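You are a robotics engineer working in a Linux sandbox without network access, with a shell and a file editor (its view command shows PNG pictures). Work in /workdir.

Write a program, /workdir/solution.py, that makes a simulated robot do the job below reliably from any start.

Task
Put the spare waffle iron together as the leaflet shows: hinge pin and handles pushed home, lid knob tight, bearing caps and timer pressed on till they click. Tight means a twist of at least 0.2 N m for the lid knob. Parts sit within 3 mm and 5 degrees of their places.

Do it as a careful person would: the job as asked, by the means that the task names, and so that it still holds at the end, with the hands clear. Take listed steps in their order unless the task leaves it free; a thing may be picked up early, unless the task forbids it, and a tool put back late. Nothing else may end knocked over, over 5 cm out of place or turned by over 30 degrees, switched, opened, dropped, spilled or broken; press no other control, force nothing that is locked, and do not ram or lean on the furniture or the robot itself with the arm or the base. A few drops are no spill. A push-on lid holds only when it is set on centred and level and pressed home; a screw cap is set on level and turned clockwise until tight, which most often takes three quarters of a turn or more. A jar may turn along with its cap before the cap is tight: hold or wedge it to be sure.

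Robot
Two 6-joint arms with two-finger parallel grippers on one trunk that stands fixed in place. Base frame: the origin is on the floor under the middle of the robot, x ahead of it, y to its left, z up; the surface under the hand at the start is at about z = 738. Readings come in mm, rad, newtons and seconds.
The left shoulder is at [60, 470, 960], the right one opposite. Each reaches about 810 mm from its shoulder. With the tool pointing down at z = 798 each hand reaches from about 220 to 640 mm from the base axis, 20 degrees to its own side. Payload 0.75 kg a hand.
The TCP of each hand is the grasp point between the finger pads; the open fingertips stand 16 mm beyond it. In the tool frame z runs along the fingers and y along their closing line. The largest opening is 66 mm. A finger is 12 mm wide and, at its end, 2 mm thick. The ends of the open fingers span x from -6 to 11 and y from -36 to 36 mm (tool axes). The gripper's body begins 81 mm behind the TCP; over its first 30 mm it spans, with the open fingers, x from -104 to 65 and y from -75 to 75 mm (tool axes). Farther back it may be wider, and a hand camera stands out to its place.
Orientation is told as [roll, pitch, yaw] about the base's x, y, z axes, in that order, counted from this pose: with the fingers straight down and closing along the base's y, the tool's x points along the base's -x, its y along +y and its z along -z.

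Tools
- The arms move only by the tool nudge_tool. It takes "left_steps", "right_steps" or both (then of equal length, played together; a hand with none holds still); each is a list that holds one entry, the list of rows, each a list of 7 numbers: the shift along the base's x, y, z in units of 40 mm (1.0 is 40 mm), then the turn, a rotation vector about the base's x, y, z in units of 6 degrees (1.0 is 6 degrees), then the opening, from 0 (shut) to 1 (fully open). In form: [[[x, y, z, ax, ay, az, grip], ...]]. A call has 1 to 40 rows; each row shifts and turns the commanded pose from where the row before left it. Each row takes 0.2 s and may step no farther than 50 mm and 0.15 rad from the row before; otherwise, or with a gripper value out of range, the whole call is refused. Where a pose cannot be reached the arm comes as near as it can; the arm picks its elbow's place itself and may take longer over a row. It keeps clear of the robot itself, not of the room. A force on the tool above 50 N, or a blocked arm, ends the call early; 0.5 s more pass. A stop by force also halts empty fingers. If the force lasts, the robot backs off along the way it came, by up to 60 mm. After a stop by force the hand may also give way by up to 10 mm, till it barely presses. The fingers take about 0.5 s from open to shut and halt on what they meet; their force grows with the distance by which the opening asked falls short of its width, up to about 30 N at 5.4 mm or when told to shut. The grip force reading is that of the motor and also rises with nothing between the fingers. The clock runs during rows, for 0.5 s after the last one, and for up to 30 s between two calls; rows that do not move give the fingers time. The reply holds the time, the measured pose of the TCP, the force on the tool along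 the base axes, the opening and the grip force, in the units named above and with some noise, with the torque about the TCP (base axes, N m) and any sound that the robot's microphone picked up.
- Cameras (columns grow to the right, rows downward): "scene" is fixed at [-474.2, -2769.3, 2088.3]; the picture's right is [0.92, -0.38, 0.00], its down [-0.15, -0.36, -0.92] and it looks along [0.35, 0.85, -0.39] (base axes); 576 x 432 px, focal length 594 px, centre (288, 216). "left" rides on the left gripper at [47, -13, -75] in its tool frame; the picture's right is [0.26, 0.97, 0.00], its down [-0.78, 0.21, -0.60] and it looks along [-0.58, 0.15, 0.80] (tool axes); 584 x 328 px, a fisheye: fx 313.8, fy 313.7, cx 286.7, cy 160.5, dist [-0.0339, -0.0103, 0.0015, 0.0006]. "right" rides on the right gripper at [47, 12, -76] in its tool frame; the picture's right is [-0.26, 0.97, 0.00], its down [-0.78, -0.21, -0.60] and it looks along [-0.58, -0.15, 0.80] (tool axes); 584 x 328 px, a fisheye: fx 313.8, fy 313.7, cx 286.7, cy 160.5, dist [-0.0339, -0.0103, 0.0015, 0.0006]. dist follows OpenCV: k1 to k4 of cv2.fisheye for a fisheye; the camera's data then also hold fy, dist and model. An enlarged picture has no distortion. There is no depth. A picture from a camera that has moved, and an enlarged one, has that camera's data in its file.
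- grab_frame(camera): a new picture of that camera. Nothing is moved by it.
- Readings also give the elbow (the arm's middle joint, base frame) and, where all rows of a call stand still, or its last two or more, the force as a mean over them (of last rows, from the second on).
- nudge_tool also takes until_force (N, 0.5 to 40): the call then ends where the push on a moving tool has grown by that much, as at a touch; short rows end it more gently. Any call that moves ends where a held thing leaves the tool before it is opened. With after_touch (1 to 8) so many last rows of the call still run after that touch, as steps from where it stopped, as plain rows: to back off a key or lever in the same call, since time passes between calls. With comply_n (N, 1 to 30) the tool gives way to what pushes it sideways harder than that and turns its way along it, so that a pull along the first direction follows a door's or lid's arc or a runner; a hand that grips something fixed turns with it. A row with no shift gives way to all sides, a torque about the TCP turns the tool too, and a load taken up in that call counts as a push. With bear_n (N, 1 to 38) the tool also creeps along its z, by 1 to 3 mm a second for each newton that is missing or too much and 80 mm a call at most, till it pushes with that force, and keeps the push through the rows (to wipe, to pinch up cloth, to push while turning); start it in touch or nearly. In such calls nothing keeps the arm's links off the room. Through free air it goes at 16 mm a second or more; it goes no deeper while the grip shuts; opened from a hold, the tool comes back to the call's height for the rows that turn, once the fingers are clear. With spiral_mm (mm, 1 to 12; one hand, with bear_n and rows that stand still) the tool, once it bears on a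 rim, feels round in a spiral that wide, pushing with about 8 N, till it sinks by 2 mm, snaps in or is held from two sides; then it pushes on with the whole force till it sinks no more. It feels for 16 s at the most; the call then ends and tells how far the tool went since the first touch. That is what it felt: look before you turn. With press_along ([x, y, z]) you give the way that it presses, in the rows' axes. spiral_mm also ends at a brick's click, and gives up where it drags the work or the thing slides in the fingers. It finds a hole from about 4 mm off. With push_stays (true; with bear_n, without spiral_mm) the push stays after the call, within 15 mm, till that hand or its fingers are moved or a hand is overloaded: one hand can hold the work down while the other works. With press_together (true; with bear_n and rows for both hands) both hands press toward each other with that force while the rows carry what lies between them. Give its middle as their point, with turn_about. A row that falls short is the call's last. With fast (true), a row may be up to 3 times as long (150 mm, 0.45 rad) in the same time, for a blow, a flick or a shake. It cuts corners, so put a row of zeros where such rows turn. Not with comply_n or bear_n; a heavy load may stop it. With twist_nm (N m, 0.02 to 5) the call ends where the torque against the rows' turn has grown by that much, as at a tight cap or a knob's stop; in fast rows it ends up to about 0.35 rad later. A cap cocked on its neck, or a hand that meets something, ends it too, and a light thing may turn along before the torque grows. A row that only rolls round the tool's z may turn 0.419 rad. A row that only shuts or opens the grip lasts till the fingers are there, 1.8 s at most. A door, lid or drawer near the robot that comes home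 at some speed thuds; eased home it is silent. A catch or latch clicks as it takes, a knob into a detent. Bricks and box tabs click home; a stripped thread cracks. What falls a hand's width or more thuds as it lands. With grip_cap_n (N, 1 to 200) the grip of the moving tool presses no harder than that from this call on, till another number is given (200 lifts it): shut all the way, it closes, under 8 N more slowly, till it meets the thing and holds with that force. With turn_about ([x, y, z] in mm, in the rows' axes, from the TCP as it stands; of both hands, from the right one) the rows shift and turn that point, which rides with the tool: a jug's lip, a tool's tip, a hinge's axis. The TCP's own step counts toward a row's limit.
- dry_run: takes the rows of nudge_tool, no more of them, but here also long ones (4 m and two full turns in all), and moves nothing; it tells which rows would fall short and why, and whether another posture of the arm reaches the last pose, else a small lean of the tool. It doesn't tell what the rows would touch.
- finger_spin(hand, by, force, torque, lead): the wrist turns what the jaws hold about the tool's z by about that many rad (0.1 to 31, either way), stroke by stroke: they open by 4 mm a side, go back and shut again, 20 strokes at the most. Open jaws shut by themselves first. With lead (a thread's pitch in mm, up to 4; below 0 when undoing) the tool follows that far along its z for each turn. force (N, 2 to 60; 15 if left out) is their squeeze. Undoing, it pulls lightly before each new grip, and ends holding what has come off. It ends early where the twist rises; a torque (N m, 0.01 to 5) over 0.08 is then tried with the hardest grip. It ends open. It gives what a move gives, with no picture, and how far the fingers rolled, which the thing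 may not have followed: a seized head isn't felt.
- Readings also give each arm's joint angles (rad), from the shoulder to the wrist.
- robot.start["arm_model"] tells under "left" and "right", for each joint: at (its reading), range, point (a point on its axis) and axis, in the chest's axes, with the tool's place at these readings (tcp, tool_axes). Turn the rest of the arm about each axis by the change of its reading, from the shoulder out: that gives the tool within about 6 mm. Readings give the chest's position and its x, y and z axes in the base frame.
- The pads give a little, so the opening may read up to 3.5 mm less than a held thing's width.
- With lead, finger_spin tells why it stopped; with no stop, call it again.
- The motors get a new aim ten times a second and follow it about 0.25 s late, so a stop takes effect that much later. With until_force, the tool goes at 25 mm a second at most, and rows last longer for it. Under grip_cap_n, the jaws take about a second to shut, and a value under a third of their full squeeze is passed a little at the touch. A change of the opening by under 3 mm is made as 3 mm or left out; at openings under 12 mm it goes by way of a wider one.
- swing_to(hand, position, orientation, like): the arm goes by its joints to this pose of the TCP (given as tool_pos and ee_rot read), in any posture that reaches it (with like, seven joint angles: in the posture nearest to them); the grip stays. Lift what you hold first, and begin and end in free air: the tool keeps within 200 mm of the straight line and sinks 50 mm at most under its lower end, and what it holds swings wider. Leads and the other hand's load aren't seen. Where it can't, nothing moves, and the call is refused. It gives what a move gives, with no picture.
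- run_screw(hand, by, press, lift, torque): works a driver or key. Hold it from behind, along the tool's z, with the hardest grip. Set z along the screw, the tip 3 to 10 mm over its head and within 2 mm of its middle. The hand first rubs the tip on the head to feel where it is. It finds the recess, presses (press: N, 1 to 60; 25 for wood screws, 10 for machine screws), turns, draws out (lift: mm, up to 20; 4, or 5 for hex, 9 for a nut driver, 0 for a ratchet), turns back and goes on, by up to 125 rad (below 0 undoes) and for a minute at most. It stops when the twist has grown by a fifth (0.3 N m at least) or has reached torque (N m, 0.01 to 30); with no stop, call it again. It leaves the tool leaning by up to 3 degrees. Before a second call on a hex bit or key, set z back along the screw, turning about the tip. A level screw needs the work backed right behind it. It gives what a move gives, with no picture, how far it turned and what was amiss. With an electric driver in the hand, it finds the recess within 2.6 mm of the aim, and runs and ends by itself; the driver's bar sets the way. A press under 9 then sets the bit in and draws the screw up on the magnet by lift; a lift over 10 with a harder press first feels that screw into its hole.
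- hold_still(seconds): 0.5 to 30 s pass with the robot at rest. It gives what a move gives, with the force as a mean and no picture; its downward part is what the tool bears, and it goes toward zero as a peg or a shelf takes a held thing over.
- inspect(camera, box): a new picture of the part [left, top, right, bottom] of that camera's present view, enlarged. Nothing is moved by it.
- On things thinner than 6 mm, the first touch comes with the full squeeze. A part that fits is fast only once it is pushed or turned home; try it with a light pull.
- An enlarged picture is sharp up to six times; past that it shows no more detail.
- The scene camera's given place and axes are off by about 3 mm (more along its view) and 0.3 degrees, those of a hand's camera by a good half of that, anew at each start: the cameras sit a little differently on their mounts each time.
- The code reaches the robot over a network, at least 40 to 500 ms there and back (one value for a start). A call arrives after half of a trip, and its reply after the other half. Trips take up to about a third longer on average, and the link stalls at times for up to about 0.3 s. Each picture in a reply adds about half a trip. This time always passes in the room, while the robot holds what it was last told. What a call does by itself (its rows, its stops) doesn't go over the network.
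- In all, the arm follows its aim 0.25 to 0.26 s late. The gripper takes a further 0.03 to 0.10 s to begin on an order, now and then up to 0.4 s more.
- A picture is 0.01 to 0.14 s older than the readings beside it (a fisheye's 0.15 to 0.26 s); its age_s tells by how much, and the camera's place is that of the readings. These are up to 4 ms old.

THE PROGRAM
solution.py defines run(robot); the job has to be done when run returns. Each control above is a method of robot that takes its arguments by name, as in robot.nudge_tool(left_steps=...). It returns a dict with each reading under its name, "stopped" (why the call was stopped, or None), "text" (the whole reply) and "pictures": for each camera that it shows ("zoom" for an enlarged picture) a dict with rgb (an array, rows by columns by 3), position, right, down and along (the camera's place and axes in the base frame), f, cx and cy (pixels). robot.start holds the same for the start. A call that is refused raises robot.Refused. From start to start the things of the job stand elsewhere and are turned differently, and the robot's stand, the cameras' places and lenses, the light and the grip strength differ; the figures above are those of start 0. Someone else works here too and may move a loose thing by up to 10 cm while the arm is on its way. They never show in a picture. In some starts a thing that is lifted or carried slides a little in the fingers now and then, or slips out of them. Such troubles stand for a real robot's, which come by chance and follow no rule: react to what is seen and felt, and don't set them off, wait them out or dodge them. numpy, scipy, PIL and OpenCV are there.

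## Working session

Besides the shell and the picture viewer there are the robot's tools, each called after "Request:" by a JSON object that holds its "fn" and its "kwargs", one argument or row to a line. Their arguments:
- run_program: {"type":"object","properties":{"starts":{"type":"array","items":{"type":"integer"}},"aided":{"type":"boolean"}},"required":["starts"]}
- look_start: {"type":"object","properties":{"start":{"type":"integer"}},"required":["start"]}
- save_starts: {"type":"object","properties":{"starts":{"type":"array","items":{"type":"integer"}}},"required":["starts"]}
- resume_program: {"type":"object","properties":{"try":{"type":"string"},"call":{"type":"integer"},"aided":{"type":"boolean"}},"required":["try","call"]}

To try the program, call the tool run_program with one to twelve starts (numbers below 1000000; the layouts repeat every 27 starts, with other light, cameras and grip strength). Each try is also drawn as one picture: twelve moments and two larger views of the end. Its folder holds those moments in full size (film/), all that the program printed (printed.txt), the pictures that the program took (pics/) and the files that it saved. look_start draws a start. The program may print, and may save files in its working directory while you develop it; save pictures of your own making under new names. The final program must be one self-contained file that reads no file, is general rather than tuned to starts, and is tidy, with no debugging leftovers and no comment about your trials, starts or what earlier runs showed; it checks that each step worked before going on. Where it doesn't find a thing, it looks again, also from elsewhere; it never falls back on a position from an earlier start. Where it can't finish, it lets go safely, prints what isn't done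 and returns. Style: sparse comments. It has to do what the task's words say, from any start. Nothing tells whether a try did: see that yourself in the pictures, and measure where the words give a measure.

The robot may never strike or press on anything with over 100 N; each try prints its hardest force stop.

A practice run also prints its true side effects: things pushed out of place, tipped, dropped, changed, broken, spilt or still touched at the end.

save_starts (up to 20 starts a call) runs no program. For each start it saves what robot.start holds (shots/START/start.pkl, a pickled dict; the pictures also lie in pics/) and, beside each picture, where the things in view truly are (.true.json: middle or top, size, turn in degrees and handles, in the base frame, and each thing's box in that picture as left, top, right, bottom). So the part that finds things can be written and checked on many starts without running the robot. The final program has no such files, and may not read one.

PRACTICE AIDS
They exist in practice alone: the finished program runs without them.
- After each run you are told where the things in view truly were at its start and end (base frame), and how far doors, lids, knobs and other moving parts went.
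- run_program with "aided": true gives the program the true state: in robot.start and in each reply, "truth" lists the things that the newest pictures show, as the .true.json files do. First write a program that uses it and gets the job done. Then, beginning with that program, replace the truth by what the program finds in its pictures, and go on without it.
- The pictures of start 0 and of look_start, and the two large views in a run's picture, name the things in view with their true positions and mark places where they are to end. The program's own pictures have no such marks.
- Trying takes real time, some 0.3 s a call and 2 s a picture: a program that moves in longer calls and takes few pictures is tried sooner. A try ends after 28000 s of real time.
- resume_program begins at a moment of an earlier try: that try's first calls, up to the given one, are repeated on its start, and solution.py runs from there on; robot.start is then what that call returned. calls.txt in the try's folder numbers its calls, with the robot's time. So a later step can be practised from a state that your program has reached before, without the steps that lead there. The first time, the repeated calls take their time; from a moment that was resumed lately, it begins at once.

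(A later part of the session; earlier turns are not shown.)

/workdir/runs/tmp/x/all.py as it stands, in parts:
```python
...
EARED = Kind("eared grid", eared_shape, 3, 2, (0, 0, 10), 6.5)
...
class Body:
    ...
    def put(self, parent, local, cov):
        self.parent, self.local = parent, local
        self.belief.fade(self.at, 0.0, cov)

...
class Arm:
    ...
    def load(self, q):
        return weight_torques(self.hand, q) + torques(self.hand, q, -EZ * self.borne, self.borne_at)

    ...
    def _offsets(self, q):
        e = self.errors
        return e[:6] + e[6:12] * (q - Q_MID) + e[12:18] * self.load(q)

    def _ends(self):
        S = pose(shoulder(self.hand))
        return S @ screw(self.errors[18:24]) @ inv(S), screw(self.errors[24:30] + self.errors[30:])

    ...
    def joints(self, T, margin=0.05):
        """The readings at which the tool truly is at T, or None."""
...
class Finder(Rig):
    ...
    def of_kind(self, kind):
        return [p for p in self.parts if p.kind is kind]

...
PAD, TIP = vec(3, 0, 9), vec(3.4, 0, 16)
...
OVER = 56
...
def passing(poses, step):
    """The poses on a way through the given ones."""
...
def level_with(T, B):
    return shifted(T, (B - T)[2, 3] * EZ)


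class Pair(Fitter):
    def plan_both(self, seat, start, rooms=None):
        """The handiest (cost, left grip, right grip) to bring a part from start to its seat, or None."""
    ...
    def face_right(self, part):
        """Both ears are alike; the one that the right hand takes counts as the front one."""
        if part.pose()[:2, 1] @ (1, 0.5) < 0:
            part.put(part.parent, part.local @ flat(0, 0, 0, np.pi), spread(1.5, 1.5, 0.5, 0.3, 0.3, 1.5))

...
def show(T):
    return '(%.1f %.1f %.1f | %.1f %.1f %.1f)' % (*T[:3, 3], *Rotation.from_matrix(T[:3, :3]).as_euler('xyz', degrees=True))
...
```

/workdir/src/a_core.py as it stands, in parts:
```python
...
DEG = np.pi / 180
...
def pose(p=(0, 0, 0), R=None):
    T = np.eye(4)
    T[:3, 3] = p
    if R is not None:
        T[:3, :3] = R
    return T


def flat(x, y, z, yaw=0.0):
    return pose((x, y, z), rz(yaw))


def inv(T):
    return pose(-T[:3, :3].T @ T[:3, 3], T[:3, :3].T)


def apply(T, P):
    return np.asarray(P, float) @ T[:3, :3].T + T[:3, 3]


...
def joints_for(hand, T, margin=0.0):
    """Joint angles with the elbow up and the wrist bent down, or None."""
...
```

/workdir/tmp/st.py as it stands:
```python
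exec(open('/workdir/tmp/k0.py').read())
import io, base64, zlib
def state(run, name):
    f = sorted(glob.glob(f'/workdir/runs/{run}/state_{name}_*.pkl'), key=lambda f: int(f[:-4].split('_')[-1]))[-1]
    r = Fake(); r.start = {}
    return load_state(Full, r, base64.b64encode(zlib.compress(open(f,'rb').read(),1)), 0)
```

```bash
cd /workdir; awk '/done=7/{p=1} p' runs/060_start74/out.txt | grep -v "adv c" | grep -E "eared|TROUBLE|!!|==" | head -36 | cut -c1-165; echo; awk '/done=7/{p=1} /done=8/{p=0} p' runs/060_start61/out.txt | grep -v "adv c" | grep -E "eared|TROUBLE|!!|==" | sed -n 5,30p | cut -c1-165; cat tmp/b1.py
```

```text
#### attempt done=7 eared grid c742 t1353 cpu162
    v744 l eared grid    ok  m0.80 n352 s 0.9 d(-0.0 -0.3 0.9 | 0.1 -0.0 -0.0) err [1.58 2.44 2.33] -0.1
    v767 l eared grid    ok  m0.83 n351 s 0.3 d(-0.2 0.7 0.2 | -0.0 0.0 0.1) err [0.07 2.4  2.15] -0.3
    v769 l eared grid    ok  m0.82 n391 s 2.4 d(3.0 0.5 1.5 | 0.2 -0.4 0.0) err [-0.04  1.59  1.87] -0.2
    v778 r eared grid    ok  m0.79 n283 s 0.6 d(1.2 1.0 -0.0 | 0.0 0.0 -0.8) err [0.28 2.01 1.88] -0.0
    v785 l eared grid    ok  m0.83 n390 s 0.9 d(1.7 1.0 0.4 | 0.1 -0.4 0.1) err [0.93 1.49 3.83] -0.5
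    v786 r eared grid    ok  m0.70 n279 s 2.1 d(-0.7 -0.4 -0.3 | -0.1 0.1 -0.0) err [0.68 1.94 3.66] -0.4
TROUBLE c795 Trouble('the hands do not reach with the eared grid') | <lambda> do_step fit_eared bring_by_both carry
    v799 l eared grid    ok  m0.81 n390 s 0.1 d(-0.6 -0.2 0.3 | 0.2 0.0 -0.3) err [-0.09  1.8   2.01] 0.4
    v806 r eared grid    ok  m0.80 n282 s 1.1 d(1.6 1.9 0.3 | 0.0 0.0 -1.0) err [0.11 2.36 2.22] -0.6
    v813 l eared grid    ok  m0.83 n390 s 0.3 d(0.7 0.1 -0.1 | -0.2 -0.3 -0.4) err [-0.07  2.37  3.15] -0.2
    v814 r eared grid    ok  m0.70 n277 s 2.1 d(-0.3 -0.5 -0.6 | -0.1 0.1 -0.0) err [-0.29  2.33  3.02] -0.2
TROUBLE c823 Trouble('the hands do not reach with the eared grid') | <lambda> do_step fit_eared bring_by_both carry
    v827 l eared grid    ok  m0.82 n391 s 0.3 d(0.9 1.3 0.6 | 0.2 -0.1 -0.2) err [-0.21  1.35  2.2 ] -0.5
    v833 r eared grid    ok  m0.80 n285 s 0.7 d(-0.6 0.0 -0.7 | -0.2 0.1 -0.1) err [-0.62  1.79  1.85] -0.5
    v843 l eared grid    ok  m0.84 n391 s 1.5 d(0.5 2.1 0.0 | -0.1 -0.4 -0.1) err [0.57 1.75 4.2 ] -0.3
    v844 r eared grid    ok  m0.69 n278 s 1.3 d(-0.5 -0.3 -0.1 | 0.0 0.2 -0.1) err [0.33 1.97 4.26] -0.4
TROUBLE c853 Trouble('the hands do not reach with the eared grid') | <lambda> do_step fit_eared bring_by_both carry
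    v857 l eared grid    ok  m0.80 n390 s 0.1 d(0.3 -0.0 0.6 | 0.2 -0.0 -0.3) err [0.47 2.21 2.08] 0.4
    v864 r eared grid    ok  m0.80 n281 s 0.2 d(0.5 0.5 -0.2 | -0.1 -0.0 -0.3) err [0.06 2.02 1.96] 0.1
    v871 l eared grid    ok  m0.83 n391 s 0.8 d(0.5 -0.6 -0.2 | -0.2 -0.2 -0.6) err [0.21 2.03 3.46] 0.1
    v872 r eared grid    ok  m0.72 n273 s 1.0 d(-0.2 -0.2 -0.3 | -0.2 0.2 -0.0) err [0.12 2.01 3.69] 0.1
TROUBLE c881 Trouble('the hands do not reach with the eared grid') | <lambda> do_step fit_eared bring_by_both carry
    v885 l eared grid    ok  m0.83 n390 s 1.0 d(0.1 3.1 0.9 | 0.1 -0.1 0.0) err [-0.24  1.79  2.32] -0.3
    v892 r eared grid    ok  m0.81 n285 s 0.5 d(0.1 -0.3 -0.7 | -0.0 0.0 -0.3) err [-0.62  1.51  1.95] 0.4
    v899 l eared grid    ok  m0.83 n390 s 0.7 d(1.4 0.3 -0.1 | -0.1 -0.3 -0.6) err [0.17 1.53 3.75] 0.3
    v900 r eared grid    ok  m0.69 n276 s 1.1 d(0.2 -0.2 -0.0 | 0.0 0.2 -0.1) err [0.18 1.56 3.43] 0.2
TROUBLE c909 Trouble('the hands do not reach with the eared grid') | <lambda> do_step fit_eared bring_by_both carry
    v913 l eared grid    ok  m0.83 n391 s 0.2 d(-0.5 1.4 0.0 | 0.1 0.0 -0.3) err [-0.8   1.47  1.44] 0.4
    v920 r eared grid    ok  m0.81 n282 s 1.4 d(2.2 2.0 0.0 | -0.1 -0.0 -1.0) err [-0.31  1.59  1.49] 0.4
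    v928 l eared grid    ok  m0.83 n390 s 0.3 d(0.1 -0.6 -0.7 | 0.1 -0.3 -0.1) err [-0.31  1.17  3.65] -0.1
    v929 r eared grid    ok  m0.72 n279 s 0.5 d(-0.3 -0.1 0.3 | 0.1 0.1 -0.0) err [-0.14  1.44  3.75] -0.1
TROUBLE c938 Trouble('the hands do not reach with the eared grid') | <lambda> do_step fit_eared bring_by_both carry
  File "solution.py", line 3296, in fit_eared
<run_path>.Trouble: the hands do not reach with the eared grid
JUDGE eared grid     [-304.44    4.43 -110.  ] yaw 40.0 height 25.0 tilt 0

    v850 r eared grid    ok  m0.82 n286 s 0.7 d(1.7 0.2 -0.2 | -0.0 0.0 -1.0) err [5.21 0.47 1.97] -0.6
    v857 l eared grid    ok  m0.82 n393 s 2.6 d(1.1 2.4 0.6 | 0.2 -0.1 0.7) err [5.31 0.08 3.39] -0.8
    v858 r eared grid    ok  m0.74 n281 s 1.8 d(0.5 -0.5 -0.3 | -0.3 0.1 0.0) err [5.28 0.28 2.68] -0.7
    v861 l eared grid    ok  m0.80 n393 s 0.9 d(-0.5 0.3 0.3 | 0.1 0.4 0.2) err [ 1.81 -0.39  3.13] -0.4
    v862 r eared grid    ok  m0.76 n281 s 2.9 d(0.5 -0.3 -0.5 | -0.5 0.1 -0.2) err [ 1.37 -0.37  2.51] -0.4
TROUBLE c874 Trouble('the hands do not reach with the eared grid') | <lambda> do_step fit_eared bring_by_both lower_by_both carry
    v878 l eared grid    ok  m0.83 n389 s 1.2 d(-1.7 3.0 0.7 | 0.6 0.1 0.3) err [5.37 0.33 2.36] -0.4
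    v886 r eared grid    ok  m0.82 n291 s 4.2 d(1.3 0.4 -1.7 | -0.6 0.1 -0.8) err [5.08 0.46 1.38] -0.2
    v896 l eared grid    ok  m0.83 n393 s 0.3 d(0.5 0.7 0.4 | -0.0 -0.0 0.2) err [ 4.09 -0.04  2.63] -0.6
    v897 r eared grid    ok  m0.74 n282 s 1.6 d(0.4 -0.3 -0.0 | -0.3 0.1 -0.0) err [4.28 0.04 2.36] -0.6
TROUBLE c906 Trouble('the hands do not reach with the eared grid') | <lambda> do_step fit_eared bring_by_both carry
    v910 l eared grid    ok  m0.84 n387 s 0.5 d(0.9 1.9 0.1 | 0.5 0.1 0.5) err [5.22 0.93 1.87] -0.2
    v917 r eared grid    ok  m0.82 n284 s 1.7 d(1.4 0.5 -0.4 | -0.5 -0.0 -0.6) err [5.33 0.21 1.66] -0.8
    v927 l eared grid    ok  m0.83 n393 s 0.3 d(-0.2 0.8 -0.2 | 0.2 -0.1 0.1) err [4.43 0.53 3.19] -0.6
    v928 r eared grid    ok  m0.76 n279 s 1.7 d(0.3 -0.3 -0.0 | -0.3 0.2 -0.1) err [4.69 0.5  3.02] -0.5
    v931 l eared grid    ok  m0.77 n393 s 0.7 d(-0.4 0.1 0.3 | 0.1 0.4 0.1) err [ 1.65 -0.69  3.52] -0.8
    v932 r eared grid    ok  m0.76 n279 s 1.9 d(0.5 -0.3 -0.1 | -0.3 -0.0 -0.1) err [ 1.24 -0.46  3.18] -0.9
    v934 l eared grid    ok  m0.79 n393 s 0.3 d(-0.2 0.2 0.4 | 0.2 0.2 0.1) err [1.59 0.41 2.59] -0.1
    v935 r eared grid    ok  m0.75 n281 s 3.2 d(0.1 -0.3 -0.7 | -0.4 -0.1 -0.1) err [1.46 0.16 2.39] -0.2
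    v937 l eared grid    ok  m0.78 n393 s 0.2 d(-0.2 0.2 0.4 | 0.3 0.1 0.1) err [1.99 0.75 3.16] -0.1
    v938 r eared grid    ok  m0.75 n279 s 4.9 d(0.0 -0.4 -0.7 | -0.4 -0.1 -0.1) err [1.75 0.56 2.82] -0.2
    v946 l eared grid    ok  m0.78 n393 s 2.4 d(-0.1 1.0 0.2 | 0.3 0.1 0.2) err [ 2.42 -0.42  2.33] -0.3
    v947 r eared grid    ok  m0.74 n282 s 4.8 d(-0.3 -0.4 -0.5 | -0.3 0.0 -0.0) err [ 2.19 -0.31  2.14] -0.3
   REPORT c947 eared grid vs seat (-0.8 -0.3 7.1 | 0.3 0.3 -0.1) truth [376.0, -127.0, 867.0] z[854.0, 881.0] yaw -92.0 tilt 0
      wide v956 r eared grid    near 0.76 n276 far 0.76 n276 gain 0.00 d(-0.0 -0.4 0.1 | -0.0 -0.0 0.0)
    v956 r eared grid    ok  m0.76 n276 s 1.0 d(1.0 -2.2 -1.6 | -1.4 -0.1 -0.7) err [0.38 0.61 3.23] -0.7
exec(open('/workdir/tmp/st.py').read())
import sys
run,st,hand,a,b=sys.argv[1:6]
w=state(run,st); arm=getattr(w,hand)
M=pickle.load(open(f'/workdir/runs/{run}/moves.pkl','rb'))
for m in M:
    if int(a)<=m['n']<=int(b) and m['hand']==hand:
        T=arm.pose(m['q']); P=hand_points(40); B=apply(T,P)
        near=[]
        for p in w.parts:
            d,i=cKDTree(apply(p.pose(),p.kind.skin)).query(B); k=d.argmin()
            near.append((round(d[k]),p.kind.name,P[k].round().tolist()))
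        A=arm.pose(m['aim']+m['sag'])
        print(m['n'],show(T),'aim',A[:3,3].round(),'dq',((m['aim']+m['sag']-m['q'])/DEG).round(1),'f',m['force'].round(),'M',m['moment'],'load %.1f'%m['load'][1],sorted(near)[:1])
```

```bash
cd /workdir; sed -n 1,165p src/f_arm.py
```

```text
# ---------------------------------------------------------------- the arms

DRAG, DRAG_BY_LOAD = vec(0.1, 0.27, 0.1, 0.14, 0.15, 0.14) * DEG, vec(0, 0.06, 0.06, 0, 0, 0) * DEG
GIVE = vec(0.88, 0.23, 0.23, 0.85, 0.9, 3.0) * DEG
SAG = vec(0, 0.65, 0.6, 0, 0, 0)
EASE, STRAIN, STRENGTH = 10.0, 10.3, 10.6
Q_MID = vec(0.5, 0.3, 1.5, 0, 1.2, 0)
DRIFT = spread(0.45, 0.45, 0.45, 0.08, 0.08, 0.08)
FINGER = np.array([(-1.6, 0, 16), (8.5, 0, 16), (8.5, 1.3, 16), (-1.6, 1.3, 16), (18, 5, -34), (18, 25, -34),
                   (-29, 7, -60), (-29, 25, -60), (18, 7, -60), (18, 25, -60)])
KNUCKLE = np.array([(21 + 11 * np.cos(a), y, 11 * np.sin(a) - 46) for a in np.arange(12) * np.pi / 6 for y in (5, 26)]
                   + [(x, y, -66) for x in (-28, 24) for y in (6, 30)])


def corners(x, y, z):
    return np.array([(a, b, c) for a in x for b in y for c in z], float)


def crust(points, step):
    """Points all over the convex hull of some corners."""
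    found = []
    for a, b, c in points[ConvexHull(points).simplices]:
        n = int(1.5 * np.linalg.norm([b - a, c - a, c - b], axis=1).max() / step) + 1
        i, j = np.nonzero(np.add.outer(np.arange(n + 1), np.arange(n + 1)) <= n)
        found.append(a + np.outer(i / n, b - a) + np.outer(j / n, c - a))
    return thinned(np.vstack(found), step)


JAW = [FINGER, KNUCKLE, corners((-26, 22), (5, 40), (-95, -64))]
PALM = [corners((-28, 24), pm(75), (-102, -77)), corners(pm(28), pm(32), (-220, -100)),
        corners((-112, -58), pm(22), (-137, -92)), corners((-60, -28), pm(20), (-137, -105)),
        corners((25, 66), pm(26), (-102, -64))]
JAW_POINTS = np.vstack([crust(FINGER, 3.0)[crust(FINGER, 3.0)[:, 2] > -15]] + [crust(P, 9.0) for P in JAW])
PALM_POINTS = np.vstack([crust(P, 18.0) for P in PALM])
JAW_SOLIDS, PALM_SOLIDS = [hull(P) for P in JAW], [hull(P) for P in PALM]


def hand_points(width):
    jaw = JAW_POINTS + EY * width / 2
    return np.vstack([jaw, jaw * (1, -1, 1), PALM_POINTS])


def hand_shape(width):
    s = Shape(1)
    for body in PALM_SOLIDS:
        s.solid(body)
    for body in JAW_SOLIDS:
        for k in BOTH:
            s.solid(Convex(body.n * (1, k, 1), body.d + body.n[:, 1] * width / 2))
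    return s


def finger_edges(width):
    s = Shape(1.5)
    for k in BOTH:
        back, front, outer, heel, brow = [(x, k * (y + width / 2), z) for x, y, z in (
            (-1.62, -0.13, 16), (8.45, -0.13, 16), (8.45, 1.14, 16), (-23.5, 5.94, -45), (15.65, 18.96, -22))]
        s.line(front, back, (0, -k, 0), EZ, weight=3)
        s.line(back, heel, (0, -k, 0), (-1, 0, 0.15))
        s.line(outer, brow, (0, k, 0.4), (1, 0, 0.25))
    return s.done()


def from_platform(P):
    """Distances from the slab that carries the arms."""
    return np.linalg.norm(np.maximum(P[:, ::2] - (178, 838), 0), axis=1)


def from_body(hand, T):
    P = apply(T, PALM_POINTS)
    return min(from_platform(P).min(), np.linalg.norm((P - shoulder(hand))[:, :2], axis=1).min() - 35)


def read_pose(reply, hand):
    roll, pitch, yaw = reply[hand + "_ee_rot"]
    return pose(reply[hand + "_tool_pos"], rz(yaw) @ ry(pitch) @ rx(roll) @ DOWN)


class Arm:
    """One arm: where its tool truly is, and the rows that bring it somewhere in spite of play and sag."""

    def __init__(self, hand, start, belief):
        self.hand, self.belief = hand, belief
        self.errors = np.zeros(36)
        deviation = np.r_[vec(1.5, 0.6, 0.6, 3.5, 2.5, 4) * DEG, np.full(6, 0.25 * DEG),
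                          vec(0, 0.03, 0.08, 0.3, 0.3, 0) * DEG, 5, 5, 5, np.full(3, 0.35 * DEG),
                          0.8, 0.8, 0.8, np.full(3, 0.1 * DEG), np.sqrt(np.diag(DRIFT))]
        belief.add(self, np.diag(deviation ** 2))
        self.held = self.hold = self.touching = self.eased = self.watched = self.q = None
        self.borne, self.borne_at, self.slipped = 0.0, np.zeros(3), False
        self.grip, self.bias, self.side, self.pushing = 1.0, np.zeros(6), np.zeros(6), np.zeros(3)
        self.note(start)
        self.lose_track()
        self.given_mount = inv(read_pose(start, hand)) @ Camera(start["pictures"][hand]).T
        self.lens = Camera(start["pictures"][hand])
        self.eye = Body(belief, self, self.given_mount, spread(1.8, 1.8, 1.8, 0.17, 0.17, 0.17))
        self.fingers = Body(belief, self, np.eye(4), np.zeros((6, 6)))

    def note(self, reply):
        q = np.delete(np.array(reply[self.hand + "_joint angles"], float), 2)
        finer = joints_for(self.hand, read_pose(reply, self.hand))
        if finer is not None and np.abs(finer - q).max() < 0.004:
            q = finer
        if self.q is not None:
            far, turned = gap(forward(self.hand, q), forward(self.hand, self.q))
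            kept = np.exp(-far / 200 - turned / 1.5)
            self.errors[30:] *= kept
            self.belief.fade(slice(self.at.stop - 6, self.at.stop), kept, (1 - kept ** 2) * DRIFT)
        self.q = self.last = q
        self.width = reply[self.hand + "_gripper_width"]
        self.force = np.array(reply.get(self.hand + "_mean force", reply[self.hand + "_contact_force"]))

    def has_hold(self):
        return not self.slipped and self.width > max(self.hold.width - 6, 0.4 * self.hold.width)

    def load(self, q):
        return weight_torques(self.hand, q) + torques(self.hand, q, -EZ * self.borne, self.borne_at)

    def effort(self, q, weight):
        """How hard it is for the shoulder to raise a weight; it holds and lowers more than it raises."""
        return weight_torques(self.hand, q)[1] + 0.6 * torques(self.hand, q, -EZ * weight)[1]

    def _offsets(self, q):
        e = self.errors
        return e[:6] + e[6:12] * (q - Q_MID) + e[12:18] * self.load(q)

    def _ends(self):
        S = pose(shoulder(self.hand))
        return S @ screw(self.errors[18:24]) @ inv(S), screw(self.errors[24:30] + self.errors[30:])

    def pose(self, q=None):
        q = self.q if q is None else q
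        base, tool = self._ends()
        return base @ forward(self.hand, q + self._offsets(q)) @ tool

    def joints(self, T, margin=0.05):
        """The readings at which the tool truly is at T, or None."""
        base, tool = self._ends()
        q = joints_for(self.hand, inv(base) @ T @ inv(tool))
        if q is None or margin and T[0, 3] < 420 and from_body(self.hand, T) < 12:
            return None
        q = q - self._offsets(q - self.errors[:6])
        inside = np.all(q > Q_LOW + margin) and np.all(q < Q_HIGH - margin)
        return q if inside and q[2] > 0.3 + margin and q[4] > 0.15 + margin else None

    def slopes(self):
        axes, points, T = arm_axes(self.hand, self.q + self._offsets(self.q))
        J = np.vstack([(np.cross(axes, T[:3, 3] - points) @ T[:3, :3]).T, (axes @ T[:3, :3]).T])
        G = np.zeros((6, len(self.belief.P)))
        G[:, self.at] = np.hstack([J, J * (self.q - Q_MID), J * self.load(self.q),
                                   adjoint(inv(T) @ pose(shoulder(self.hand))), np.eye(6), np.eye(6)])
        return G

    def shift(self, dx):
        self.errors = self.errors + dx

    def sag(self, q):
        return GIVE * (self.load(q) - (1 - SAG) * weight_torques(self.hand, q))

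    def drag(self, q):
        """How far friction lets each joint trail its aim."""
        return DRAG + DRAG_BY_LOAD * np.abs(self.load(q))
```

```bash
cd /workdir; cat tmp/st.py | head -20; grep -n "Q_LOW" src/a_core.py | head -2; cat > tmp/c1.py <<'E'
exec(open('/workdir/tmp/st.py').read())
import sys
run,n=sys.argv[1],int(sys.argv[2]); x,y,yaw=map(float,sys.argv[3:6])
w=state(run,'s7')
M=pickle.load(open(f'/workdir/runs/{run}/moves.pkl','rb'))
seat=w.seats[7]; part=seat.part=w.of_kind(EARED)[0]
for arm in w.arms: arm.q=[m for m in M if m['n']<=n and m['hand']==arm.hand][-1]['q']
start=flat(x,y,w.table.pose()[2,3],yaw*DEG)
part.put(w.table,inv(w.table.pose())@start,np.eye(6)*1e-6); w.face_right(part); start=part.pose()
plan=w.plan_both(seat,start); print('plan',plan and plan[0])
poses=passing([start,level_with(start,seat.pose(OVER)),seat.pose(OVER),seat.pose(7)],40)
for arm,g in zip(w.arms,plan[1:]):
    print(arm.hand,'grip',apply(g.T,PAD).round(),'off',show(inv(start@g.T)@arm.pose()))
    for T in poses:
        base,tool=arm._ends()
        def jj(B):
            q=joints_for(arm.hand,inv(base)@B@inv(tool))
            return None if q is None else (q-arm._offsets(q-arm.errors[:6])).round(2)
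        print('  ',T[:3,3].round(),jj(T@inv(start)@arm.pose()),arm.joints(T@inv(start)@arm.pose(),0.0) is not None, jj(T@g.T))
E
python tmp/c1.py 060_start74 783 396 168 121
```

```text
exec(open('/workdir/tmp/k0.py').read())
import io, base64, zlib
def state(run, name):
    f = sorted(glob.glob(f'/workdir/runs/{run}/state_{name}_*.pkl'), key=lambda f: int(f[:-4].split('_')[-1]))[-1]
    r = Fake(); r.start = {}
    return load_state(Full, r, base64.b64encode(zlib.compress(open(f,'rb').read(),1)), 0)
16:Q_LOW = np.array([-3.054, -1.815, 0.035, -3.054, -1.832, -3.054])
181:    if np.any(q < Q_LOW + margin) or np.any(q > Q_HIGH - margin):
plan 3.5233695651416435
left grip [-29.  79.  26.] off (4.0 -0.2 -0.0 | 0.2 0.9 -0.2)
   [396. 168. 774.] [0.52 0.38 2.23 2.54 0.17 0.44] True [0.52 0.38 2.23 2.5  0.16 0.47]
   [396. 168. 808.] [0.52 0.28 2.22 2.09 0.09 0.9 ] False [0.52 0.28 2.23 2.   0.09 0.99]
   [396. 168. 841.] [0.52 0.19 2.21 1.15 0.08 1.85] False [0.52 0.19 2.21 1.06 0.09 1.93]
   [396. 168. 875.] [0.52 0.11 2.17 0.56 0.16 2.44] True [0.52 0.11 2.18 0.54 0.17 2.46]
   [396. 168. 908.] [0.52 0.04 2.13 0.34 0.26 2.66] True [0.52 0.04 2.13 0.33 0.28 2.67]
   [389. 131. 908.] [0.6  0.1  2.04 0.34 0.29 2.66] True [0.6  0.1  2.05 0.33 0.3  2.66]
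   [383.  94. 908.] [0.66 0.18 1.94 0.34 0.32 2.65] True [0.66 0.17 1.94 0.33 0.33 2.65]
   [376.  56. 908.] [0.73 0.26 1.82 0.35 0.36 2.63] True [0.72 0.25 1.83 0.34 0.37 2.63]
   [370.  19. 908.] [0.78 0.34 1.69 0.35 0.42 2.61] True [0.78 0.34 1.69 0.34 0.43 2.61]
   [363. -18. 908.] [0.83 0.44 1.53 0.35 0.48 2.59] True [0.83 0.44 1.54 0.34 0.5  2.59]
   [357. -55. 908.] [0.87 0.55 1.35 0.35 0.57 2.57] True [0.87 0.55 1.35 0.34 0.58 2.57]
   [350. -93. 908.] [0.91 0.68 1.12 0.34 0.68 2.56] True [0.91 0.68 1.12 0.34 0.69 2.56]
   [ 344. -130.  908.] [0.95 0.85 0.8  0.33 0.83 2.57] True [0.95 0.85 0.81 0.32 0.84 2.57]
   [ 344. -130.  884.] [0.95 0.87 0.85 0.35 0.77 2.54] True [0.95 0.86 0.86 0.34 0.78 2.54]
   [ 344. -130.  859.] [0.95 0.89 0.89 0.38 0.71 2.51] True [0.95 0.89 0.9  0.37 0.72 2.5 ]
right grip [   0. -106.   15.] off (-1.8 0.6 0.0 | 0.3 -0.0 0.9)
   [396. 168. 774.] [ 1.25  0.93  1.05 -0.4   0.83  1.  ] True [ 1.25  0.92  1.06 -0.4   0.81  0.99]
   [396. 168. 808.] [ 1.25  0.87  1.03 -0.37  0.89  0.96] True [ 1.25  0.87  1.05 -0.37  0.87  0.95]
   [396. 168. 841.] [ 1.25  0.83  1.   -0.35  0.95  0.92] True [ 1.25  0.82  1.02 -0.35  0.94  0.91]
   [396. 168. 875.] [ 1.25  0.79  0.95 -0.33  1.03  0.88] True [ 1.25  0.79  0.98 -0.32  1.02  0.87]
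   [396. 168. 908.] [ 1.25  0.77  0.88 -0.31  1.12  0.84] True [ 1.25  0.76  0.91 -0.3   1.1   0.83]
   [389. 131. 908.] [ 1.26  0.66  1.09 -0.36  1.07  0.99] True [ 1.26  0.65  1.11 -0.36  1.06  0.98]
   [383.  94. 908.] [ 1.28  0.57  1.26 -0.41  1.05  1.13] True [ 1.28  0.56  1.27 -0.41  1.04  1.12]
   [376.  56. 908.] [ 1.29  0.49  1.39 -0.45  1.05  1.26] True [ 1.29  0.48  1.41 -0.45  1.04  1.25]
   [370.  19. 908.] [ 1.3   0.42  1.51 -0.48  1.05  1.38] True [ 1.3   0.41  1.52 -0.48  1.04  1.37]
   [363. -18. 908.] [ 1.31  0.35  1.62 -0.5   1.07  1.49] True [ 1.31  0.34  1.63 -0.5   1.06  1.48]
   [357. -55. 908.] [ 1.32  0.29  1.71 -0.51  1.08  1.59] True [ 1.32  0.28  1.72 -0.51  1.07  1.58]
   [350. -93. 908.] [ 1.32  0.23  1.8  -0.51  1.1   1.69] True [ 1.33  0.22  1.81 -0.52  1.1   1.68]
   [ 344. -130.  908.] [ 1.32  0.17  1.89 -0.51  1.12  1.78] True [ 1.33  0.17  1.9  -0.52  1.12  1.77]
   [ 344. -130.  884.] [ 1.32  0.21  1.92 -0.54  1.06  1.83] True [ 1.33  0.21  1.93 -0.54  1.05  1.82]
   [ 344. -130.  859.] [ 1.32  0.26  1.95 -0.56  1.    1.88] True [ 1.33  0.25  1.96 -0.57  0.99  1.87]
```

```bash
cd /workdir; awk '/done=0 drip/{p=1} p' runs/060_start72/out.txt | grep -E "drip pan|TROUBLE|!!|== take|LOST|held" | grep -v "try v\|=== look" | tail -n +8 | head -52 | cut -c1-175
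```

```text
    v399 r drip pan      ok  m0.63 n 97 s 2.3 d(-1.3 0.3 1.9 | -0.2 0.9 -0.8) err [-72.92  -2.52  -1.57] 0.6
   REPORT c400 drip pan vs seat (0.2 -1.8 1.9 | -0.1 0.9 -0.8) truth [422.0, -129.0, 772.0] z[756.0, 788.0] yaw 82.0 tilt 0
TROUBLE c400 Trouble('the drip pan slipped out') | <lambda> do_step fit_pan lay_on install line_up make_way travel send send
    v402 r drip pan      BAD m0.53 n206 s44.6 d(1.2 -3.9 7.3 | 5.1 0.2 0.2) err [-73.35  -2.57  -1.07] 0.7
    v403 r drip pan      BAD m0.50 n388 s37.8 d(-0.4 -4.0 2.9 | 4.0 0.7 0.1) err [-73.07  -2.2   -1.05] 0.7
    v403 r drip pan      ok  m0.56 n347 s10.3 d(0.9 -7.1 6.8 | 4.0 2.0 1.1) err [-79.88  -2.24   4.57] 1.7
   REPORT c404 drip pan vs seat (0.9 -8.5 7.4 | 4.0 2.8 0.3) truth [422.0, -129.0, 772.0] z[756.0, 788.0] yaw 82.0 tilt 0
    v406 r drip pan      ok  m0.51 n423 s15.8 d(5.3 -7.3 1.0 | 0.1 0.3 0.2) err [-78.96  -6.78  -2.8 ] 1.7
    v407 r drip pan      ok  m0.51 n414 s 6.9 d(-0.0 0.4 0.6 | 1.3 1.1 -0.4) err [-78.68  -6.84  -2.26] 1.4
   REPORT c407 drip pan vs seat (4.8 -6.6 0.6 | 1.3 1.1 -0.1) truth [422.0, -129.0, 772.0] z[756.0, 788.0] yaw 82.0 tilt 0
TROUBLE c407 Trouble('the drip pan does not sit in its place') | <lambda> do_step fit_pan insist
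== take drip pan right c409 r 398 tilt 2 slant 0
    v411 r drip pan      ok  m0.48 n257 s10.7 d(8.0 -0.9 0.3 | 0.4 -0.1 -0.8) err [-80.14 -14.15  -2.27] 0.9
TROUBLE c422 Trouble('the fingers missed the drip pan') | <lambda> do_step fit_pan lay_on install fetch take take grasp
== take drip pan right c424 r 392 tilt 2 slant 0
    v426 r drip pan      ok  m0.45 n261 s 3.9 d(2.1 -1.3 0.2 | 0.0 0.4 0.3) err [-80.99 -15.49  -2.32] 1.2
TROUBLE c434 Trouble('the fingers missed the drip pan') | <lambda> do_step fit_pan lay_on install fetch take take grasp
== take drip pan right c436 r 388 tilt 2 slant 0
    v438 r drip pan      BAD m0.45 n267 s 8.7 d(0.8 -2.8 -1.0 | -0.0 0.2 -2.5) err [-81.66 -16.21  -2.25] 1.4
    v438 r drip pan      BAD m0.47 n266 s 8.8 d(0.7 -2.9 -1.2 | -0.0 0.3 -2.5) err [-81.66 -16.21  -2.25] 1.4
    v438 r drip pan      BAD m0.45 n266 s 5.8 d(0.8 -2.8 -0.9 | 0.0 0.2 -2.5) err [-81.66 -16.21  -2.25] 1.4
LOST c438 drip pan
TROUBLE c438 Trouble('the drip pan is not where it was') | <lambda> do_step fit_pan lay_on install fetch take take reach_for sight
LOST c543 lid
LOST c543 housing
LOST c543 eared grid
LOST c543 bossed grid
TROUBLE c661 Missing('not found: drip pan') | survey
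<run_path>.Missing: not found: drip pan
JUDGE drip pan       [-9.25 78.46  5.2 ] yaw -2.0 height 32.0 tilt 0
```

View /workdir/runs/060_start72/film.png

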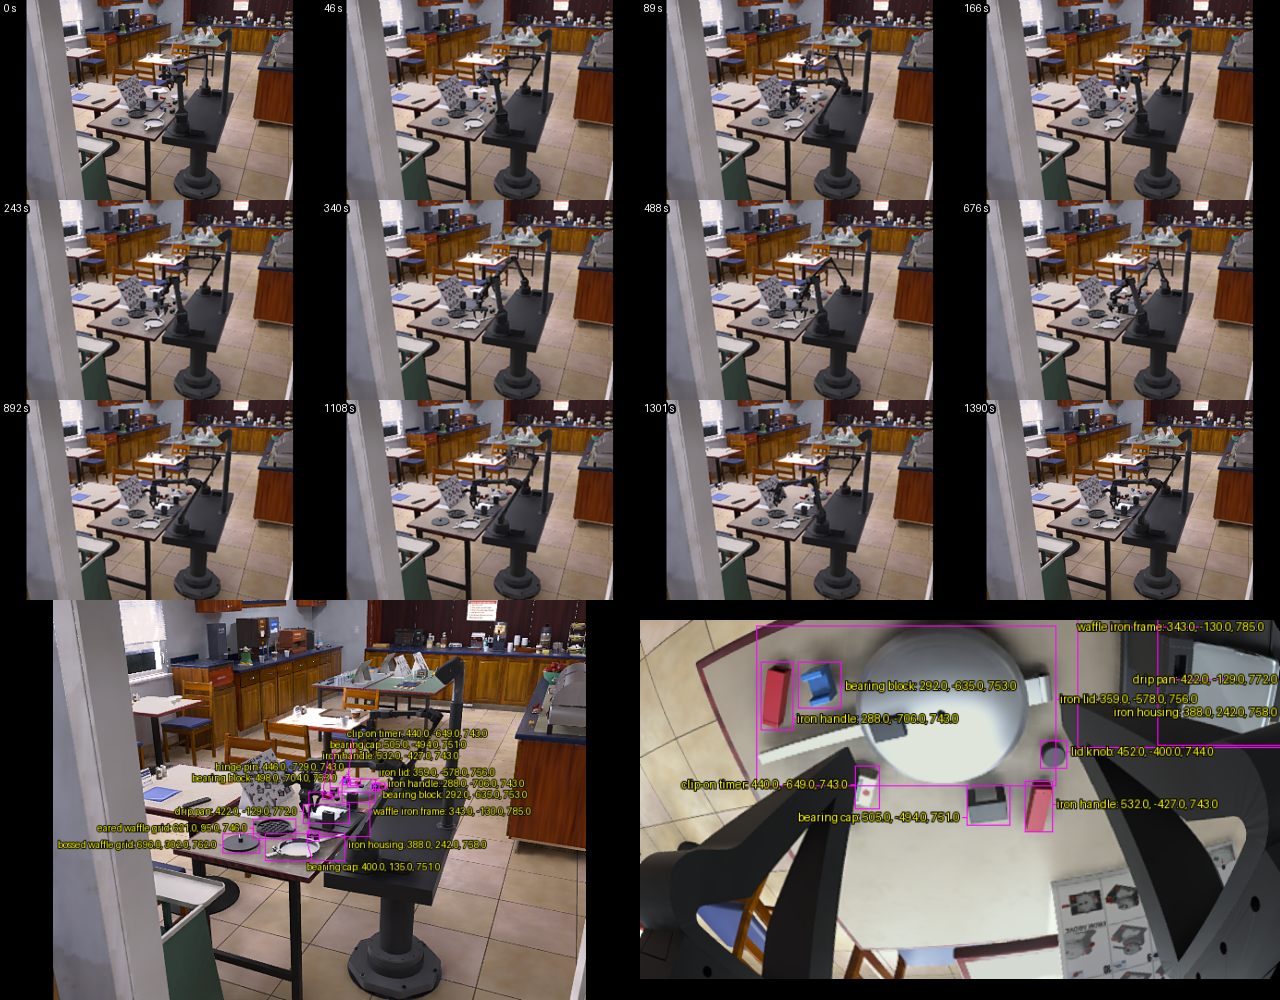

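```bash
cd /workdir; awk '/done=0 drip/{p=1} p' runs/060_start72/out.txt | grep -E "drip pan|TROUBLE|!!|== take|LOST|held" | head -8 | cut -c1-330; python tmp/b1.py 060_start72 s0 right 390 399 | cut -c1-190; echo; awk '/done=0 drip/{p=1} /done=1/{p=0} p' runs/060_start63/out.txt | grep -E "drip pan|TROUBLE|!!|== take|LOST|held" | grep -v "=== look" | head -40 | cut -c1-200
```

```text
#### attempt done=0 drip pan c377 t719 cpu94
== take drip pan right c377 r 596 tilt 10 slant 0
    v379 r drip pan      ok  m0.84 n179 s 2.7 d(-0.3 -0.7 -0.0 | -0.1 -0.1 0.4) err [ 6.74 -5.24  2.31] 0.4
      wide v390 r drip pan      near 0.80 n68 far 0.83 n69 gain 0.03 d(-0.8 -0.1 -1.2 | -0.7 0.1 0.2)
    v390 r drip pan      ok  m0.85 n 68 s11.0 d(2.4 1.5 -13.2 | 2.6 -0.4 -0.4) err [ 4.82 -4.21  7.85] -0.4
   held w3.4 (4.4 -0.4 6.8 | 3.0 0.5 -0.0)
   !! call 393 nudge_tool {'stopped': 'stopped in row 13 (right hand): the held thing left the tool; the commanded pose is now the measured one', 'heard': 'thud'}
    v399 r drip pan      ok  m0.63 n 97 s 2.3 d(-1.3 0.3 1.9 | -0.2 0.9 -0.8) err [-72.92  -2.52  -1.57] 0.6
395 (438.8 -141.4 1083.4 | 177.0 10.3 -97.4) aim [ 438. -143. 1089.] dq [-0.  -0.5 -0.2 -0.1  0.2  0.1] f [17. 15.  8.] M [-0.12  0.27  0.07] load 7.9 [(267, 'frame', [8.0, 20.0, 16.0])]
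396 (438.6 -142.2 1083.8 | 176.9 10.1 -97.4) aim [ 438. -143. 1089.] dq [ 0.  -0.6  0.  -0.  -0.2  0.1] f [ 4.  3. -2.] M [ 0.27 -0.11 -0.03] load 7.9 [(267, 'frame', [8.0, 20.0, 16.0])]
397 (439.0 -150.0 1115.4 | 177.5 10.1 -97.6) aim [ 441. -149. 1110.] dq [-0.1  1.1 -0.8  0.3  0.5  0.6] f [-14. -11.  -9.] M [ 0.04 -0.29 -0.03] load 7.9 [(291, 'frame', [8.0, 20.0, 16.0])]
398 (440.0 -154.0 1142.7 | 178.0 10.4 -97.8) aim [ 441. -153. 1134.] dq [-0.2  0.1  1.7  0.4 -0.5  0. ] f [-5. -3. -1.] M [ 0.06 -0.26 -0.1 ] load 8.1 [(314, 'frame', [8.0, 20.0, 16.0])]

#### attempt done=0 drip pan c357 t675 cpu89
== take drip pan right c357 r 576 tilt 10 slant 0
    v359 r drip pan      ok  m0.83 n149 s 2.0 d(0.6 -0.4 -0.2 | -0.1 -0.0 0.7) err [-0.26  2.98  1.19] 1.1
      wide v368 r drip pan      near 0.68 n44 far 0.82 n73 gain 0.14 d(8.8 -1.9 -7.7 | -4.1 -16.8 0.7)
    v368 r drip pan      ok  m0.86 n 73 s11.0 d(4.3 2.7 -23.0 | 3.8 -0.1 -0.1) err [-0.04  2.08  6.33] -0.1
   held w3.5 (8.1 -1.1 15.2 | 4.1 0.1 -0.5)
   !! call 371 nudge_tool {'stopped': 'stopped in row 3 (right hand): the held thing left the tool; the commanded pose is now the measured one'}
TROUBLE c371 Trouble('the drip pan slipped out') | <lambda> do_step fit_pan lay_on install line_up make_way travel send send
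LOST c371 drip pan
      try v376 drip pan      r0.79 GOOD m0.82 n217 s 1.5 tint 1.00 sh[1. 1. 1. 1.] f[0.8  0.84 0.84 0.75] at [ 651. -527.]  true drip pan 5 mm -1 deg
      try v376 drip pan      r0.57 no   m0.66 n235 s 6.5 tint 1.00 sh[0.85 1.   1.   1.  ] f[0.38 0.71 0.85 0.67] at [ 620. -543.]  true drip pan 29 mm 89 deg
      try v376 drip pan      r0.37 no   m0.72 n157 s 8.2 tint 1.00 sh[0.8  0.96 0.96 1.  ] f[0.78 0.73 0.63 0.66] at [ 377. -857.]  true lid knob 239 mm -75 deg
    v376 r drip pan      ok  m0.82 n217 s 1.5 d(-4.8 -5.0 -8.1 | 2.6 2.5 1.5) err [ 3.71  3.74 -6.17] -1.1
    v378 r drip pan      ok  m0.85 n232 s 1.7 d(0.3 0.4 1.0 | -0.4 -0.3 0.1) err [ 3.41  3.71 -5.5 ] -1.0
== take drip pan right c379 r 552 tilt 3 slant 0
    v381 r drip pan      ok  m0.70 n127 s13.3 d(-2.2 -8.3 -1.3 | 0.3 -0.2 -1.8) err [-52.52  43.65  -6.5 ] -1.6
      wide v391 r drip pan      near 0.55 n29 far 0.54 n28 gain -0.02 d(0.3 0.1 -0.0 | 0.9 0.9 0.5)
    v391 r drip pan      ok  m0.56 n 29 s 8.5 d(-8.4 0.1 0.4 | 1.9 14.9 -0.2) err [-46.5   45.93  17.87] -0.2
   held w2.7 (-3.0 0.6 -4.6 | 1.7 -15.2 0.3)
      wide v396 r drip pan      near 0.52 n29 far 0.59 n25 gain 0.06 d(-0.8 -0.1 0.7 | -0.0 -0.7 0.4)
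    v396 r drip pan      ok  m0.57 n 33 s 7.4 d(4.9 -1.4 -0.8 | -0.6 -0.7 -0.2) err [ -3.97 -57.98  41.05] -2.7
      wide v397 l drip pan      near 0.20 n366 far 0.32 n340 gain 0.12 d(3.5 4.4 -22.0 | 4.0 -8.6 -0.1)
    v397 l drip pan      BAD m0.22 n363 s10.2 d(-1.7 0.3 -7.9 | 1.6 2.3 -1.5) err [ -3.97 -57.98  41.05] -2.7
    v397 l drip pan      BAD m0.33 n307 s 7.2 d(0.8 -2.1 4.7 | -3.8 -10.4 0.6) err [ -3.97 -57.98  41.05] -2.7
    v397 l drip pan      BAD m0.40 n283 s24.3 d(-28.4 6.7 -30.5 | 8.5 -17.5 -9.7) err [ -3.97 -57.98  41.05] -2.7
TROUBLE c397 Trouble('the drip pan is not seen against its seat') | <lambda> do_step fit_pan lay_on install line_up study
      wide v400 r drip pan      near 0.69 n29 far 0.72 n34 gain 0.03 d(1.4 1.4 -5.0 | 2.0 -5.3 -1.3)
    v400 r drip pan      ok  m0.72 n 30 s 9.1 d(2.1 0.3 -1.5 | 3.3 0.6 0.8) err [-36.56  35.21  22.69] 0.0
    v410 r drip pan      ok  m0.61 n116 s11.6 d(2.8 6.6 -1.8 | 0.1 -0.0 1.4) err [-39.19  37.51  -6.76] -0.2
== take timer right c412 r 447 tilt 0 slant 0
    v414 r drip pan      BAD m0.18 n279 s27.0 d(-0.2 2.3 -1.5 | 0.1 0.0 0.5) err [-38.34  37.21  -6.53] -0.2
   held w35.1 (-0.1 0.1 0.4 | 1.1 0.8 -0.0)
    v436 r drip pan      BAD m0.28 n322 s30.7 d(-0.8 -0.1 -3.4 | 0.1 -0.2 -0.2) err [-38.32  37.26  -6.52] -0.2
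== take bearing block right c436 r 414 tilt 0 slant 0
   held w22.6 (1.4 -0.2 -0.9 | 0.2 -0.5 -0.1)
== take drip pan right c459 r 521 tilt 3 slant 0
    v461 r drip pan      BAD m0.62 n172 s43.6 d(-3.3 -1.1 -4.7 | 0.4 0.0 1.7) err [-38.34  37.3   -6.49] -0.2
    v461 r drip pan      BAD m0.50 n172 s 8.4 d(-10.7 2.6 -2.3 | 0.1 0.2 2.4) err [-38.34  37.3   -6.49] -0.2
    v461 r drip pan      BAD m0.50 n173 s 6.8 d(-10.7 2.6 -2.4 | 0.1 0.2 2.5) err [-38.34  37.3   -6.49] -0.2
LOST c461 drip pan
```

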